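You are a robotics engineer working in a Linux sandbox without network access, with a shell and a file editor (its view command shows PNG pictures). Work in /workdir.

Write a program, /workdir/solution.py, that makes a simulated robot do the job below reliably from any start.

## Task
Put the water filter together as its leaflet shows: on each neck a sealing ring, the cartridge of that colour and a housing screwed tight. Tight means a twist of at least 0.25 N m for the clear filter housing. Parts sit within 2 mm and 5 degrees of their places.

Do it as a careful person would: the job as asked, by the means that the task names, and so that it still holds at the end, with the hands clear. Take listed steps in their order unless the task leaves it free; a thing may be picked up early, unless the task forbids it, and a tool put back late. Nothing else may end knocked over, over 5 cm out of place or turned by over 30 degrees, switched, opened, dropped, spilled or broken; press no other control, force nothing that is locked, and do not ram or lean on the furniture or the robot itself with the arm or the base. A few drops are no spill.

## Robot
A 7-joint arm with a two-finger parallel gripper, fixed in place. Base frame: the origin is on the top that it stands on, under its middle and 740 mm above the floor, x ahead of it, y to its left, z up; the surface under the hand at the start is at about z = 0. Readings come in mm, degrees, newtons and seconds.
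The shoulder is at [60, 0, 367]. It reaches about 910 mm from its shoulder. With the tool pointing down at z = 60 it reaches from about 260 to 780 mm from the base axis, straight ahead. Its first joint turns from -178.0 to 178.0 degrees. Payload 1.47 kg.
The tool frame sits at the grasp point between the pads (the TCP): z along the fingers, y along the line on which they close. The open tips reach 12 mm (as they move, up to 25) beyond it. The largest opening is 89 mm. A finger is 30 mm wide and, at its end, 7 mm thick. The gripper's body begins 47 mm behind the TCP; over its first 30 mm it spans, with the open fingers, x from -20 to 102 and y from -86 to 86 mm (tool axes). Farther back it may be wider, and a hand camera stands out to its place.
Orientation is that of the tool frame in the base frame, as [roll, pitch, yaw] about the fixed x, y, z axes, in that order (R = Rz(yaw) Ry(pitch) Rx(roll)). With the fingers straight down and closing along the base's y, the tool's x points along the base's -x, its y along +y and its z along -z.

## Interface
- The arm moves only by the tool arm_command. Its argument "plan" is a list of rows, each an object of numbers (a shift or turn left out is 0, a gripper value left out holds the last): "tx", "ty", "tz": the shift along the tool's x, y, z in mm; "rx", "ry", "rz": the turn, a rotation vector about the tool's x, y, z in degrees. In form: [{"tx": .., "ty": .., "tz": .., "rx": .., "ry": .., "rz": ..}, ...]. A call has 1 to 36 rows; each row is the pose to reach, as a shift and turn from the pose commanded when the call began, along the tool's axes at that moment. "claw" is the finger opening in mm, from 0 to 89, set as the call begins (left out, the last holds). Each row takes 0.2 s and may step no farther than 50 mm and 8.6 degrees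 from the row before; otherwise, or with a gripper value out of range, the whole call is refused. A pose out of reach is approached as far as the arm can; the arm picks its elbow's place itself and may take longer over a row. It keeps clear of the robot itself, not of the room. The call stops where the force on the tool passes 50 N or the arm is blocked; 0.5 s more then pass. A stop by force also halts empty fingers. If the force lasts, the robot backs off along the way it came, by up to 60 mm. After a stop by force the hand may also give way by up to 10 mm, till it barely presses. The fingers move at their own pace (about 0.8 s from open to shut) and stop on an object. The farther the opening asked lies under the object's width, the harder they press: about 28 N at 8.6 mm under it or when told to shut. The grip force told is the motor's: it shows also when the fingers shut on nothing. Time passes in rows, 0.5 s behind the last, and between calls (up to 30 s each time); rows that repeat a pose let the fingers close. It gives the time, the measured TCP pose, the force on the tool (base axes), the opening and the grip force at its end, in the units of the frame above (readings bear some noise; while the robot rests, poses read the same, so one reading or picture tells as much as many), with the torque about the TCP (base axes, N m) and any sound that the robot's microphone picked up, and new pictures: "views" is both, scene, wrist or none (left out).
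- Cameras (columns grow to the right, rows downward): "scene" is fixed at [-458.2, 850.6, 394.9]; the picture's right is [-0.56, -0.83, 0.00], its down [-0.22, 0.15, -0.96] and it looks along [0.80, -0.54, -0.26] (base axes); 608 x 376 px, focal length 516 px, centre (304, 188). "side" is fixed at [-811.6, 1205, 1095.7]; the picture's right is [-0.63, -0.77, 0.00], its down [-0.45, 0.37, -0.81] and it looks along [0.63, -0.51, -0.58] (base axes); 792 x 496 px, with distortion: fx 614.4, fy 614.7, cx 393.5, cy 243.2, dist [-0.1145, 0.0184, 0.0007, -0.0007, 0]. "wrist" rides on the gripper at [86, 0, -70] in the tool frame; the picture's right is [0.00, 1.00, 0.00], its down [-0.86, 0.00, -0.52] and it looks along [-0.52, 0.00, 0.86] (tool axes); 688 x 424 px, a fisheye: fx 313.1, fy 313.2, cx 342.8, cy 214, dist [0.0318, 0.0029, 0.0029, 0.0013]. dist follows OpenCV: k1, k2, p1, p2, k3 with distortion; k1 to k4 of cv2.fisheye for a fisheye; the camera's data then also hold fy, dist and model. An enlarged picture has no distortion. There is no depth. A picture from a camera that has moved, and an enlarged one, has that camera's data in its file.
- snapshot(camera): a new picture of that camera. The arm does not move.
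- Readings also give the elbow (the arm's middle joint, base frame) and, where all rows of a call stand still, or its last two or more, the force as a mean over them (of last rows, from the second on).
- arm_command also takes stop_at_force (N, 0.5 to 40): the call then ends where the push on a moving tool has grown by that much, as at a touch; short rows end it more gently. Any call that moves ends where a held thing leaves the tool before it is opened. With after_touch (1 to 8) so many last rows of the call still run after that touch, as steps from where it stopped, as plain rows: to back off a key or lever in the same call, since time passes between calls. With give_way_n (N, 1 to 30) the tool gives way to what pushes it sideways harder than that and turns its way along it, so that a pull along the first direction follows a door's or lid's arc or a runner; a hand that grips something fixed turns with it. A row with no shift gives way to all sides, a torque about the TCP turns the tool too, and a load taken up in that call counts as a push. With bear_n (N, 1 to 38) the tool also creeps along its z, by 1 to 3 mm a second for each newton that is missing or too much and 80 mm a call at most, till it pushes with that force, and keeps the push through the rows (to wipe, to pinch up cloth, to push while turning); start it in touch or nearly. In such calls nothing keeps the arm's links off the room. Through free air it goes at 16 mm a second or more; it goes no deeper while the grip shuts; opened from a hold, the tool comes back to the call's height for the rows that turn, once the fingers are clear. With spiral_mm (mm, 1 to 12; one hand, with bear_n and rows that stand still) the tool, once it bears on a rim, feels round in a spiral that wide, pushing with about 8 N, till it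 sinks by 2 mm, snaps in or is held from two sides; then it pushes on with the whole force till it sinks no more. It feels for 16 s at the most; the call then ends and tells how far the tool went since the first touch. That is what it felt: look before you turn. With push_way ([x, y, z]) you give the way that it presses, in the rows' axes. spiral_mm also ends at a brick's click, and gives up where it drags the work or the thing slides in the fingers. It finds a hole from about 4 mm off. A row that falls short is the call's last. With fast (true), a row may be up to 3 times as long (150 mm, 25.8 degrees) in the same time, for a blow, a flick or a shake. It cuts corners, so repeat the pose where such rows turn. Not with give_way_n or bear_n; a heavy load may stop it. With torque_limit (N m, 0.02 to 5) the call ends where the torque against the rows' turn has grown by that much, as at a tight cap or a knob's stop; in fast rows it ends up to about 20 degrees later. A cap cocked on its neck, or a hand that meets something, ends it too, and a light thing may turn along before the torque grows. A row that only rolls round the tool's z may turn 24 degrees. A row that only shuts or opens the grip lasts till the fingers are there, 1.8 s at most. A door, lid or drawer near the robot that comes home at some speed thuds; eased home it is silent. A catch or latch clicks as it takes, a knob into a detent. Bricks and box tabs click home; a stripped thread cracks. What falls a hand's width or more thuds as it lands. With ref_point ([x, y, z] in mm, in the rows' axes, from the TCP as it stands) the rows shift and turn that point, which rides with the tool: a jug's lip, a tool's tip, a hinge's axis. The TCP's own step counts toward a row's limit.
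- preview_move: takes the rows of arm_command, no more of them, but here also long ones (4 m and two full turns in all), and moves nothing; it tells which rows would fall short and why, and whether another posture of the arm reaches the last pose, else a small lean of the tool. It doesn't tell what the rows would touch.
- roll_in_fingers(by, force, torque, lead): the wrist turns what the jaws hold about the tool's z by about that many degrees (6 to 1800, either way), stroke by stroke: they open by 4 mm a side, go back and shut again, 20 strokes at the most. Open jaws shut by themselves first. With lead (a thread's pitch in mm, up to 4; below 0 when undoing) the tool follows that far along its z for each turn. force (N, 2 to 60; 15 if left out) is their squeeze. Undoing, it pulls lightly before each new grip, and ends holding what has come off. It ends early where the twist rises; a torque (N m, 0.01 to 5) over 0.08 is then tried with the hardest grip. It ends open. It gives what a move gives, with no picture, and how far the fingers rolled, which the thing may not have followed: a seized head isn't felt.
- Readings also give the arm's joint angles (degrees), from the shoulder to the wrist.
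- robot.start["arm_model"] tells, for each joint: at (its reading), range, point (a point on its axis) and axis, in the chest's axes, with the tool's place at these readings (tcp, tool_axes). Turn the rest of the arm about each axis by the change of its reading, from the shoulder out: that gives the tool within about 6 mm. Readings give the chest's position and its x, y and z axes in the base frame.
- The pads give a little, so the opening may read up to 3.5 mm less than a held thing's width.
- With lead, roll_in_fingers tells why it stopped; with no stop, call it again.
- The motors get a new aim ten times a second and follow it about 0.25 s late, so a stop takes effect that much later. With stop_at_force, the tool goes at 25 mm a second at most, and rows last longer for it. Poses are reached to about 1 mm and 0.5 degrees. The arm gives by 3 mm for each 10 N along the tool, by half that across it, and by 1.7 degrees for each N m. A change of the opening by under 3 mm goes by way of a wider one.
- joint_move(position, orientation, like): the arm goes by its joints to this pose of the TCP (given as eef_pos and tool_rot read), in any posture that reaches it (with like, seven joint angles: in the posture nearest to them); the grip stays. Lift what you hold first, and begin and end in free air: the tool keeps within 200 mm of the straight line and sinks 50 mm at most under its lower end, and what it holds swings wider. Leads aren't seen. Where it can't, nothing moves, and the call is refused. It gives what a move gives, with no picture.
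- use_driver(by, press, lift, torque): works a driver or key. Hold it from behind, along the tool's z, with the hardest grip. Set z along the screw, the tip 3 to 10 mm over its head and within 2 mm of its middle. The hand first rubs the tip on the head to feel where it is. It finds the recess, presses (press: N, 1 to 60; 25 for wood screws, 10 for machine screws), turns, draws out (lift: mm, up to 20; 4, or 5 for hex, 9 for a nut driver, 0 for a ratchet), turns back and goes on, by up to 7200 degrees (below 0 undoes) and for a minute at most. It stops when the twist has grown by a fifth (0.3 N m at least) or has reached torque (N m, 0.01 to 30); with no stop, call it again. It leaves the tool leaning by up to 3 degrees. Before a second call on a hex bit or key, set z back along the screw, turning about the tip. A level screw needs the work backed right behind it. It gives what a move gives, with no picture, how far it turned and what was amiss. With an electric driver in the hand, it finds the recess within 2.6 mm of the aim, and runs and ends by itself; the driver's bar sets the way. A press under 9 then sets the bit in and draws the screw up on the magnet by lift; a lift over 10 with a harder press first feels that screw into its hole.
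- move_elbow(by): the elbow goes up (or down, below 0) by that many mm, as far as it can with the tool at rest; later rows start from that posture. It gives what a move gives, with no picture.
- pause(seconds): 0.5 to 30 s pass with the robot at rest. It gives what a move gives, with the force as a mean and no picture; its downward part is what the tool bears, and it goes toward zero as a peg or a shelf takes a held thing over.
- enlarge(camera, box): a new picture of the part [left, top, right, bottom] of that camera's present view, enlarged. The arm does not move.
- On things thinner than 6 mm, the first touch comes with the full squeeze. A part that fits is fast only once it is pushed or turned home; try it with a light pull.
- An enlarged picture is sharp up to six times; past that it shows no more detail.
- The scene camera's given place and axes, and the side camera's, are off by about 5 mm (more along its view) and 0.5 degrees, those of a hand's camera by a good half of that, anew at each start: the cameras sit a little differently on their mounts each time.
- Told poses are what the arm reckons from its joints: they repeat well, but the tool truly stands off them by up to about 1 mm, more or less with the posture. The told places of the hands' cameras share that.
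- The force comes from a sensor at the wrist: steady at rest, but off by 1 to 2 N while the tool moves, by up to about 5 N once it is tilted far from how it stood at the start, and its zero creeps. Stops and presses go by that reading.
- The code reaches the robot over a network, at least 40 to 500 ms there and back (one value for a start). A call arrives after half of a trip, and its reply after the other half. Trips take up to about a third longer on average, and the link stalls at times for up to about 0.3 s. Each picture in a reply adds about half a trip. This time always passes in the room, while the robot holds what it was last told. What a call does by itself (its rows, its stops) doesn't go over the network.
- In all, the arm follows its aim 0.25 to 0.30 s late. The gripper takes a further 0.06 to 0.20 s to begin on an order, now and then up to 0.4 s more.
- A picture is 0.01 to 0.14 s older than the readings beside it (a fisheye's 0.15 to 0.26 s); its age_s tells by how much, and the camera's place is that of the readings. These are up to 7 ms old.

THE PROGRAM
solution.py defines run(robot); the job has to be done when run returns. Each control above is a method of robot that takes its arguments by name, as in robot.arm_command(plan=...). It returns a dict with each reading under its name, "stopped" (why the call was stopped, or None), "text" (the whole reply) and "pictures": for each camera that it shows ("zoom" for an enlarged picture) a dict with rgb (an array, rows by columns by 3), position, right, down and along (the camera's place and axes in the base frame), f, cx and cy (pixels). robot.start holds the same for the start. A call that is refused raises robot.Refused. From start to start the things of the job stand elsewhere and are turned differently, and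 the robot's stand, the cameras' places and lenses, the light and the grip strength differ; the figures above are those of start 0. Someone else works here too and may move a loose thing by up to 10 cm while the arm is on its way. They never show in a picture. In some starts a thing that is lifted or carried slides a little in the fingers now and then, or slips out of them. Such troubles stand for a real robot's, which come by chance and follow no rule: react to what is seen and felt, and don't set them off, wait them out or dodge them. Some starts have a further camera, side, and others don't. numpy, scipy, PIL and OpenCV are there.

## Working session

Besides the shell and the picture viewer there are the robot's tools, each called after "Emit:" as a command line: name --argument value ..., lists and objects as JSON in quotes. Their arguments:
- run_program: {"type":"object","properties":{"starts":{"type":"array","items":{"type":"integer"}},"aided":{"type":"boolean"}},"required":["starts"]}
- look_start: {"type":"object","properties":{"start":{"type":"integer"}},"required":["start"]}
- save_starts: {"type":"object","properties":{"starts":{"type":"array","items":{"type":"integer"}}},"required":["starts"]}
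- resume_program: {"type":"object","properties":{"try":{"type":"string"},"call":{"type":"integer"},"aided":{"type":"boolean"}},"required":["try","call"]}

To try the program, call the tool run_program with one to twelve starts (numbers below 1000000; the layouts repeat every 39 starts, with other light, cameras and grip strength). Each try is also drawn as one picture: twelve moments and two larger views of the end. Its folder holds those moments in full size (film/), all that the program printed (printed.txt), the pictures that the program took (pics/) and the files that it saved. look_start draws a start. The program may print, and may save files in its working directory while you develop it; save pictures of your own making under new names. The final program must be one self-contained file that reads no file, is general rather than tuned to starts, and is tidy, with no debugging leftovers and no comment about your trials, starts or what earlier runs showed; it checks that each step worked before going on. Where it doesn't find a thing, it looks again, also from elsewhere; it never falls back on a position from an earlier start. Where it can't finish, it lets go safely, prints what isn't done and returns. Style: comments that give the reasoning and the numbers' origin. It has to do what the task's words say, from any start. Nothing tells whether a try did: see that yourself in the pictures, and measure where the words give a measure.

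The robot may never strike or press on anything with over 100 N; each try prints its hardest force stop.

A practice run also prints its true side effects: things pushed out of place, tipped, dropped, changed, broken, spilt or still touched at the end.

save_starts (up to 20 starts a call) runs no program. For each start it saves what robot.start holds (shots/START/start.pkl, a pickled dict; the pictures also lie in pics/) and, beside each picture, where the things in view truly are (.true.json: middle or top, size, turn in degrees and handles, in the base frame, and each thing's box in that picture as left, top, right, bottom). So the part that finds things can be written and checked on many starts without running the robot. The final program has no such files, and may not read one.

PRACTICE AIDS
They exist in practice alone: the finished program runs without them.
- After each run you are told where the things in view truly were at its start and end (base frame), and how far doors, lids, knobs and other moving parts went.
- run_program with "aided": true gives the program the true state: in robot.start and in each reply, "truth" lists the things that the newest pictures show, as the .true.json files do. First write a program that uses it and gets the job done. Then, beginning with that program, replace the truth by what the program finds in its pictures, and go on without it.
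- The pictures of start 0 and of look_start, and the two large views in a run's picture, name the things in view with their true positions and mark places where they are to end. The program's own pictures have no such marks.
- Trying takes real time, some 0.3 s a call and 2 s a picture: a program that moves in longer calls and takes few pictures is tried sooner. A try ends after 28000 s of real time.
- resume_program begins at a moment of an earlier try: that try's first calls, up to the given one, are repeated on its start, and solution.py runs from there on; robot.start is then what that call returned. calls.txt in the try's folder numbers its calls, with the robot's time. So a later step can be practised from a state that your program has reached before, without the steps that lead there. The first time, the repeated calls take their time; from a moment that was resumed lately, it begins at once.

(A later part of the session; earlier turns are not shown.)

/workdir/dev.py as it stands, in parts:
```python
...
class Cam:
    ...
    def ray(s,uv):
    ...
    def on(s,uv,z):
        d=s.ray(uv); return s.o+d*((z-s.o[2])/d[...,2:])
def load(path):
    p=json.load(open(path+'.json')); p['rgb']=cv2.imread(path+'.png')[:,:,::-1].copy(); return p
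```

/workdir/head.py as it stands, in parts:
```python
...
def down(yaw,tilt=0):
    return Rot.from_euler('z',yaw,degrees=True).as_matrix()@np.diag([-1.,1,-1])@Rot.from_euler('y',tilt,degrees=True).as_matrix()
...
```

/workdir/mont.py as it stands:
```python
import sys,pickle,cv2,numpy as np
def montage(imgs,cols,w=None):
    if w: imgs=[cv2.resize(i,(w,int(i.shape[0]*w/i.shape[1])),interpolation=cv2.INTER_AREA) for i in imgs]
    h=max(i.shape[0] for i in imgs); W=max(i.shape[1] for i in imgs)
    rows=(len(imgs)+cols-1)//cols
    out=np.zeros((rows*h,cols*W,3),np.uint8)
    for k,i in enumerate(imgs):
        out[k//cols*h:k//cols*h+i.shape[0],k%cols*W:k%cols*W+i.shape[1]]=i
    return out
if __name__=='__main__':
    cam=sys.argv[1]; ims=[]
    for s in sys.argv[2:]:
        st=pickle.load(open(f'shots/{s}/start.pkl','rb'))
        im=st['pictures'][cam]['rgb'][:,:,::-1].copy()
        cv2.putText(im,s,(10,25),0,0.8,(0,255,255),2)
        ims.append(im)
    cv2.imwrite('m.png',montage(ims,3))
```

Emit:
resume_program --try "runs/010_start0" --call 46 --aided true

```text
start 0: the program ran to its end; ended at 170 s after 8 calls; force stops 0; side effects: none; picture: runs/011_start0/film.png
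truly, at the start (base frame, mm): red sealing ring middle [184.0, 530.0, 22.0], turned 90.0 degrees; white filter cartridge middle [384.0, 108.0, 52.0], turned 119.0 degrees; red sealing ring middle [279.0, 530.0, 22.0], turned 90.0 degrees; black filter cartridge middle [264.0, 60.0, 52.0], turned -94.0 degrees; red sealing ring middle [374.0, 530.0, 22.0], turned 90.0 degrees; orange filter cartridge middle [247.0, -81.0, 40.0], turned 91.0 degrees; clear filter housing middle [99.0, 533.0, 51.0], turned 123.0 degrees; clear filter housing middle [330.0, 618.0, 63.0], turned 112.0 degrees; clear filter housing middle [378.0, 316.0, 63.0], turned -161.0 degrees; filter base middle [213.0, 300.0, 79.0], turned -90.0 degrees; green parts board middle [279.0, 315.0, 10.0], turned -90.0 degrees
truly, at the end (base frame, mm): red sealing ring middle [219.0, 415.0, 42.0], turned 90.0 degrees; white filter cartridge middle [219.0, 416.0, 80.0], turned 123.0 degrees; red sealing ring middle [279.0, 530.0, 22.0], turned 90.0 degrees; black filter cartridge middle [264.0, 60.0, 52.0], turned -94.0 degrees; red sealing ring middle [374.0, 530.0, 22.0], turned 90.0 degrees; orange filter cartridge middle [247.0, -81.0, 40.0], turned 91.0 degrees; clear filter housing middle [99.0, 533.0, 51.0], turned 123.0 degrees; clear filter housing middle [330.0, 618.0, 63.0], turned 112.0 degrees; clear filter housing middle [219.0, 415.0, 95.0], turned -168.0 degrees; filter base middle [213.0, 301.0, 79.0], turned -90.0 degrees; green parts board middle [279.0, 315.0, 10.0], turned -90.0 degrees; filter leaflet middle [549.0, 270.0, 133.0], turned -89.0 degrees; red napkin middle [262.0, 830.0, 15.0], its own corners [[311.0, 868.0, 1.0], [365.0, 816.0, 1.0], [214.0, 731.0, 6.0], [180.0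, 932.0, 1.0]], 35% lying open
, 130.3] | tool_rot: [179.8, -0.1, 0.1] | force: [0.2, -0.1, 0.0] | mean force: [-0.08, -0.24, -0.55] | torque: [0.02, 0.03, 0.0] | gripper_width: 72.8 | grasp_force: 0.0 | joint angles: [73.9, 15.8, -4.7, 134.1, 2.3, 30.3, 67.4] | fingers rolled: 360.0 | strokes: 3
['stopped', 'text', 'time', 'eef_pos', 'tool_rot', 'force', 'mean force', 'torque', 'gripper_width', 'grasp_force', 'joint angles', 'elbow', 'chest position', 'chest axes', 'fingers rolled', 'strokes', 'truth', 'pictures']
   T [219.0, 415.0, 99.0] 0 -158.0 {}
   T [213.0, 301.0, 79.0] 0 -90.0 {}
time: 118.2 | eef_pos: [219.2, 414.9, 129.0] | tool_rot: [179.7, -0.3, -0.3] | force: [0.1, -0.4, -0.3] | mean force: [-0.13, -0.47, -0.25] | torque: [0.05, 0.01, 0.0] | gripper_width: 71.6 | grasp_force: 0.1 | joint angles: [71.8, 16.0, -2.6, 134.0, 0.8, 30.2, 68.9] | fingers rolled: 360.0 | strokes: 4
['stopped', 'text', 'time', 'eef_pos', 'tool_rot', 'force', 'mean force', 'torque', 'gripper_width', 'grasp_force', 'joint angles', 'elbow', 'chest position', 'chest axes', 'fingers rolled', 'strokes', 'truth', 'pictures']
   T [219.0, 415.0, 97.0] 0 -159.0 {}
   T [213.0, 301.0, 79.0] 0 -90.0 {}
time: 156.5 | eef_pos: [219.2, 415.4, 128.3] | tool_rot: [179.6, -0.2, 44.3] | force: [-0.1, -0.5, 0.0] | mean force: [-0.1, -0.35, -0.1] | torque: [0.08, -0.01, 0.0] | gripper_width: 72.8 | grasp_force: 0.1 | joint angles: [64.9, 16.1, 4.0, 134.1, -3.1, 29.8, 27.2] | fingers rolled: 352.0 | strokes: 5 | stopped: the twist at the wrist rose to the torque asked for
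['stopped', 'text', 'time', 'eef_pos', 'tool_rot', 'force', 'mean force', 'torque', 'gripper_width', 'grasp_force', 'joint angles', 'elbow', 'chest position', 'chest axes', 'fingers rolled', 'strokes', 'truth', 'pictures']
   T [219.0, 415.0, 95.0] 0 -167.0 {}
   T [213.0, 301.0, 79.0] 0 -90.0 {}
time: 169.3 | eef_pos: [219.5, 415.6, 128.2] | tool_rot: [179.8, -0.1, 42.9] | force: [-0.2, -0.4, -0.2] | mean force: [-0.14, -0.29, -0.15] | torque: [0.07, -0.02, 0.01] | gripper_width: 70.8 | grasp_force: 0.0 | joint angles: [64.6, 16.2, 4.3, 134.1, -3.0, 29.8, 28.4] | fingers rolled: 1.0 | strokes: 2 | stopped: the twist at the wrist rose to the torque asked for
['stopped', 'text', 'time', 'eef_pos', 'tool_rot', 'force', 'mean force', 'torque', 'gripper_width', 'grasp_force', 'joint angles', 'elbow', 'chest position', 'chest axes', 'fingers rolled', 'strokes', 'truth', 'pictures']
   T [219.0, 415.0, 95.0] 0 -168.0 {}
   T [213.0, 301.0, 79.0] 0 -90.0 {}
```

```bash
cd /workdir
cat > meas.py <<'E'
from dev import *
np.set_printoptions(suppress=True,precision=1,linewidth=150)
x=np.load('cal0.npy')
def cam(p):
    c=Cam(p); c.o=c.o+c.R@x[:3]; c.R=c.R@Rot.from_rotvec(x[3:6],degrees=True).as_matrix(); return c
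def tri(L):
    A=0;b=0
    for c,uv in L:
        d=c.ray(uv); d/=np.linalg.norm(d); M=np.eye(3)-np.outer(d,d); A=A+M; b=b+M@c.o
    return np.linalg.solve(A,b)
d='runs/004_start0/pics/'
W=[cam(load(d+n+'_wrist')) for n in ('004','011','017','023')]
print('tap collar top',tri([(W[0],[130,238]),(W[2],[583,169]),(W[1],[375,353])]))
c=W[0]
for uv in ([130,238],[100,285],[75,312],[55,328],[35,336],[18,331],[11,310]):
    r=c.ray(uv); print(uv,[ (c.o+r*(X-c.o[0])/r[0]) for X in (239,241)])
print('labels',c.on([[159,137],[220,134],[221,160],[161,162],[300,131],[374,131],[375,156],[300,156],[454,135],[519,138],[516,162],[454,160]],40.3))
print('base',c.on([[98,160],[340,256],[547,160],[340,122]],39))
print('plate corner', c.on([[72,0],[60,90],[101,95],[0,127]],100))
s=Cam(load('runs/003_start0/pics/004_zoom'))
print(s.on([[268,222],[608,137],[608,312]],100))
for uv in ([156,258],[160,130],[175,82],[215,58],[250,85]):
    r=s.ray(uv); print(uv,s.o+r*(240-s.o[0])/r[0])
s=Cam(load('runs/003_start0/pics/001_zoom'))
print('leaflet foot',s.on([[160,371],[543,281],[72,309]],0))
a=cam(load('runs/003_start0/pics/009_wrist')); print('leaflet foot',a.on([[146,134],[476,122]],0))
print('top',tri([(s,[68,31]),(a,[483,380])]))
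E
python3 meas.py; python3 - <<'E'
import json,glob
for s in (2,3,4,6,7,8,11,12,19,21,26,33,35):
    for f in glob.glob(f'/workdir/shots/{s}/pics/*.true.json'):
        T=json.load(open(f))['things']; L=[t for t in T if 'leaflet' in t['name']]; B=[t for t in T if 'board' in t['name']]
        if L and B:
            import numpy as np
            y=np.radians(B[0]['yaw']); d=np.array(L[0]['centre'][:2])-B[0]['centre'][:2]
            print(s,np.round([d@[np.cos(y),np.sin(y)],d@[-np.sin(y),np.cos(y)]]),(L[0]['yaw']-B[0]['yaw']+180)%360-180,L[0]['size']); break
E
```

```text
tap collar top [239.9 183.6  45.2]
[130, 238] [array([239. , 184.4,  46.8]), array([241. , 181.8,  44.1])]
[100, 285] [array([239. , 190.4,  94.5]), array([241. , 187.8,  92.7])]
[75, 312] [array([239. , 186.3, 117.4]), array([241. , 183.7, 115.9])]
[55, 328] [array([239. , 179.8, 130.7]), array([241. , 177.1, 129.5])]
[35, 336] [array([239. , 168.9, 139. ]), array([241., 166., 138.])]
[18, 331] [array([239. , 152. , 139.3]), array([241. , 148.8, 138.3])]
[11, 310] [array([239. , 130.2, 126.9]), array([241. , 126.6, 125.6])]
labels [[171.  227.5  40.3]
 [172.  266.7  40.3]
 [187.3 264.8  40.3]
 [186.6 224.8  40.3]
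 [172.1 311.1  40.3]
 [172.2 349.7  40.3]
 [186.2 350.9  40.3]
 [186.2 310.4  40.3]
 [172.7 393.7  40.3]
 [171.6 434.8  40.3]
 [186.5 436.5  40.3]
 [187.3 395.9  40.3]]
base [[182.4 172.8  39. ]
 [256.2 331.9  39. ]
 [184.3 460.2  39. ]
 [167.8 332.   39. ]]
plate corner [[ 97.8 237.6 100. ]
 [129.5 222.7 100. ]
 [135.1 244.5 100. ]
 [138.1 170.9 100. ]]
[[143.8 204.8 100. ]
 [141.5 -28.7 100. ]
 [ -5.2 174.8 100. ]]
[156, 258] [240.  177.6  49.1]
[160, 130] [240.  178.8 113.8]
[175, 82] [240.  170.5 136.2]
[215, 58] [240.  144.8 144.3]
[250, 85] [240.  120.  127.1]
leaflet foot [[467.8 465.3   0. ]
 [476.6  37.9   0. ]
 [663.3 470.5   0. ]]
leaflet foot [[461.   58.4   0. ]
 [451.8 481.1   0. ]]
top [587.4 482.1 274.8]
2 [ 31. 284.] 0.0 [420.0, 193.0, 265.0]
3 [-11. 278.] 3.0 [420.0, 193.0, 265.0]
4 [-10. 285.] 0.0 [420.0, 193.0, 265.0]
6 [ 45. 286.] -1.0 [420.0, 193.0, 265.0]
7 [ -1. 272.] -2.0 [420.0, 193.0, 265.0]
8 [ 55. 276.] -2.0 [420.0, 193.0, 265.0]
11 [ 20. 263.] 0.0 [420.0, 193.0, 265.0]
12 [ 42. 268.] -1.0 [420.0, 193.0, 265.0]
19 [ 36. 287.] 1.0 [420.0, 193.0, 265.0]
21 [ 12. 279.] 2.0 [420.0, 193.0, 265.0]
26 [ -2. 285.] 2.0 [420.0, 193.0, 265.0]
33 [ 55. 281.] -2.0 [420.0, 193.0, 265.0]
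35 [112. 269.] -2.0 [420.0, 193.0, 265.0]
```

Emit:
look_start --start 21

```text
time: 0.0
eef_pos: [129.5, -371.1, 364.6]
tool_rot: [-179.9, -0.1, -179.9]
force: [0.0, 0.0, 0.0]
torque: [0.0, 0.0, 0.0]
gripper_width: 88.8
grasp_force: 0.1
joint angles: [-85.5, -19.2, 5.4, 130.0, 1.8, 69.1, 98.9]
elbow: [61.0, 47.0, 661.2]
chest position: [-0.3, 0.0, 366.9]
chest axes: [[1.0, 0.0, 0.0], [0.0, 1.0, 0.0], [0.0, 0.0, 1.0]]
pictures: runs/012_start21/pics/000_scene.png, runs/012_start21/pics/000_wrist.png, runs/012_start21/pics/000_side.png
```

View /workdir/runs/012_start21/pics/000_side.png

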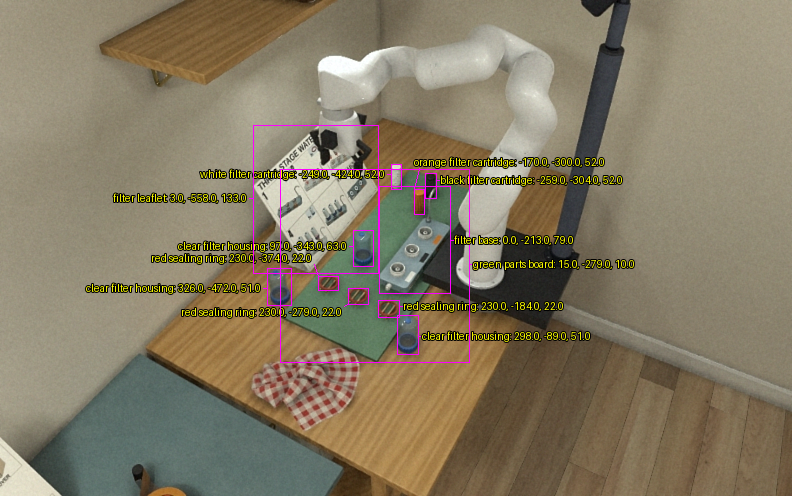

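```bash
cd /workdir
cat > meas2.py <<'E'
from dev import *
np.set_printoptions(suppress=True,precision=0,linewidth=150)
S={s:pickle.load(open(f'shots/{s}/start.pkl','rb')) for s in range(39)}
def things(s):
    th={}
    for f in glob.glob(f'shots/{s}/pics/*.true.json'):
        for t in json.load(open(f))['things']: th[(t['name'],tuple(t['centre']))]=t
    return list(th.values())
def frame(s):
    b=[t for t in things(s) if 'board' in t['name']][0]; y=np.radians(b['yaw'])
    return np.array(b['centre'][:2]+[0]),np.array([[np.cos(y),-np.sin(y),0],[np.sin(y),np.cos(y),0],[0,0,1]])
def tri(L):
    A=0;b=0
    for c,uv in L:
        d=c.ray(uv); d/=np.linalg.norm(d); M=np.eye(3)-np.outer(d,d); A=A+M; b=b+M@c.o
    return np.linalg.solve(A,b)
if __name__=='__main__':
    C=lambda s:Cam(S[s]['pictures']['scene'])
    print('A',tri([(C(7),[321,160]),(C(13),[359,203]),(C(6),[355,187]),(C(1),[426,185]),(C(5),[455,186])]))
    print('B',tri([(C(7),[425,233]),(C(13),[454,251]),(C(6),[422,242]),(C(1),[495,275]),(C(4),[407,208])]))
    print('C',tri([(C(7),[533,203]),(C(13),[556,240]),(C(6),[533,227]),(C(4),[581,240])]))
    print('mast',tri([(C(7),[505,192]),(C(13),[529,234]),(C(6),[507,220]),(C(4),[552,234])]))
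    a=Cam(S[0]['pictures']['side']); b=Cam(S[21]['pictures']['side'])
    for c,s in((a,0),(b,21)):
        o,R=frame(s); c.o=(c.o-o)@R; c.R=R.T@c.R
    print('shelf',tri([(a,[128,0]),(b,[99,47])]),tri([(a,[168,27]),(b,[210,77])]),tri([(a,[184,46]),(b,[161,84])]))
    for z in (500,550,600,650,700): print(z,b.on([[99,47],[210,77]],z))
    print('table',b.on([[147,355],[381,120],[400,487],[575,192]],0),a.on([[131,297],[450,157],[275,487],[634,254]],0))
    rows=[]
    for s in range(39):
        o,R=frame(s)
        for t in things(s):
            if 'cart' in t['name'] or 'hous' in t['name']:
                q=(np.array(t['centre'])-o)@R; rows.append((t['name'][:3],*q,t['tilt']))
                if t['tilt']>5: print(s,t['name'][:5],q,'r',round(np.hypot(t['centre'][0]-60,t['centre'][1])),t['tilt'],t['yaw'],t['size'],end=' | ')
    print()
    for k in ('cle','whi','bla','ora'):
        X=np.array([r[1:] for r in rows if r[0]==k]); print(k,len(X),X.min(0),X.max(0))
    print(np.array([(np.array([60,0,0])-frame(s)[0])@frame(s)[1] for s in range(39)]).round(-1)[:,:2].astype(int).tolist())
E
python3 meas2.py
```

```text
A [ 140. -117.  115.]
B [143. 235. 125.]
C [-134.  218.  114.]
mast [-94. 186. 118.]
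shelf [-458.  402.  762.] [-477.   95.  773.] [-351.  383.  633.]
500 [[-111.  928.  500.]
 [-101.  500.  500.]]
550 [[-177.  828.  550.]
 [-167.  428.  550.]]
600 [[-243.  728.  600.]
 [-234.  355.  600.]]
650 [[-308.  628.  650.]
 [-300.  283.  650.]]
700 [[-374.  528.  700.]
 [-366.  210.  700.]]
table [[-634.  379.    0.]
 [ 614.  402.    0.]
 [-618. -355.    0.]
 [ 551. -382.    0.]] [[-649.  358.    0.]
 [ 606.  397.    0.]
 [-634. -404.    0.]
 [ 610. -412.    0.]]
1 clear [-426.  231.   26.] r 720 92 107.0 [51.0, 51.0, 102.0] | 4 white [429. -17.  16.] r 294 90 172.0 [32.0, 32.0, 80.0] | 4 clear [-419.  245.   26.] r 786 92 94.0 [51.0, 51.0, 102.0] | 5 white [243. 207.  16.] r 486 90 0.0 [32.0, 32.0, 80.0] | 5 clear [-437.  181.   25.] r 831 91 -123.0 [51.0, 51.0, 102.0] | 6 black [299. 213.  16.] r 503 90 -133.0 [32.0, 32.0, 80.0] | 7 clear [-358. -225.   26.] r 381 92 -135.0 [51.0, 51.0, 102.0] | 9 clear [-339.  242.   26.] r 790 92 8.0 [51.0, 51.0, 102.0] | 13 clear [-323.  247.   25.] r 567 91 -133.0 [51.0, 51.0, 102.0] | 14 clear [-312.  243.   26.] r 771 92 2.0 [51.0, 51.0, 102.0] | 15 clear [-439.  212.   25.] r 697 91 33.0 [51.0, 51.0, 102.0] | Traceback (most recent call last):
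  File "/workdir/meas2.py", line 31, in <module>
    o,R=frame(s)
        ~~~~~^^^
  File "/workdir/meas2.py", line 10, in frame
    b=[t for t in things(s) if 'board' in t['name']][0]; y=np.radians(b['yaw'])
      ~~~~~~~~~~~~~~~~~~~~~~~~~~~~~~~~~~~~~~~~~~~~~~^^^
IndexError: list index out of range
```

```bash
cd /workdir
python3 - <<'E'
s=open('/workdir/meas2.py').read()
s=s.replace("""    b=[t for t in things(s) if 'board' in t['name']][0]; y=np.radians(b['yaw'])
""","""    r=np.array([t['centre'] for t in things(s) if 'ring' in t['name']]); d=r[-1]-r[0]
    y=np.radians([t for t in things(s) if 'ring' in t['name']][0]['yaw']+180); b={'centre':list(r.mean(0)[:2]+215*np.array([np.cos(y),np.sin(y)]))}
""")
s=s.replace("if t['tilt']>5: print","if t['tilt']>5 and s>15: print")
open('/workdir/meas2.py','w').write(s)
E
python3 meas2.py | tail -6; python3 mont.py wrist 16 17 18 22 24 29 32 36 38; python3 -c "
import cv2; i=cv2.imread('/workdir/m.png'); cv2.imwrite('/workdir/m.png',cv2.resize(i,None,fx=.75,fy=.75,interpolation=cv2.INTER_AREA))"
```

```text
16 clear [-262. -257.   26.] r 236 92 56.0 [51.0, 51.0, 102.0] | 17 clear [-229. -238.   25.] r 486 92 -15.0 [51.0, 51.0, 102.0] | 18 clear [-436.  202.   25.] r 687 91 51.0 [51.0, 51.0, 102.0] | 20 white [249. 195.  16.] r 474 90 5.0 [32.0, 32.0, 80.0] | 23 white [414.  16.  16.] r 335 90 94.0 [32.0, 32.0, 80.0] | 23 clear [-323. -231.   26.] r 580 92 -178.0 [51.0, 51.0, 102.0] | 24 white [420.  53.  16.] r 415 90 142.0 [32.0, 32.0, 80.0] | 25 clear [-340.  219.   26.] r 649 92 -140.0 [51.0, 51.0, 102.0] | 26 orang [430.  76.  16.] r 475 90 -41.0 [32.0, 32.0, 80.0] | 26 clear [-293. -235.   25.] r 366 91 43.0 [51.0, 51.0, 102.0] | 27 clear [-384.  241.   25.] r 649 91 -164.0 [51.0, 51.0, 102.0] | 28 clear [-453.  194.   25.]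 r 851 91 -117.0 [51.0, 51.0, 102.0] | 29 orang [420.  57.  16.] r 534 90 -91.0 [32.0, 32.0, 80.0] | 30 clear [-336.  239.   25.] r 620 91 -169.0 [51.0, 51.0, 102.0] | 31 white [415. -26.  16.] r 299 90 85.0 [32.0, 32.0, 80.0] | 31 clear [-344. -244.   26.] r 600 92 8.0 [51.0, 51.0, 102.0] | 31 clear [-404.  196.   25.] r 812 91 -49.0 [51.0, 51.0, 102.0] | 32 black [ 420. -208.   16.] r 348 90 -65.0 [32.0, 32.0, 80.0] | 33 clear [-348.  254.   25.] r 805 91 178.0 [51.0, 51.0, 102.0] | 35 clear [-301. -230.   26.] r 558 92 -178.0 [51.0, 51.0, 102.0] | 36 clear [-320. -234.   25.] r 435 91 94.0 [51.0, 51.0, 102.0] | 
cle 117 [-453. -257.   25.    0.] [ 31. 254.  63.  92.]
whi 39 [  -4. -142.   16.    0.] [429. 207.  52.  90.]
bla 39 [ -17. -208.   16.    0.] [420. 213.  52.  90.]
ora 39 [ -48. -168.   16.    0.] [430. 132.  52.  90.]
[[320, -220], [120, -240], [20, -240], [260, -280], [220, -220], [260, -280], [70, -240], [20, -240], [260, -280], [260, -280], [320, -220], [260, -280], [-30, -240], [-30, -240], [260, -280], [60, -280], [-30, -240], [260, -280], [60, -280], [260, -280], [260, -280], [-40, -280], [260, -280], [260, -280], [120, -240], [120, -240], [70, -240], [10, -280], [260, -280], [10, -280], [10, -280], [260, -280], [70, -240], [260, -280], [260, -280], [260, -280], [120, -220], [260, -280], [260, -280]]
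```

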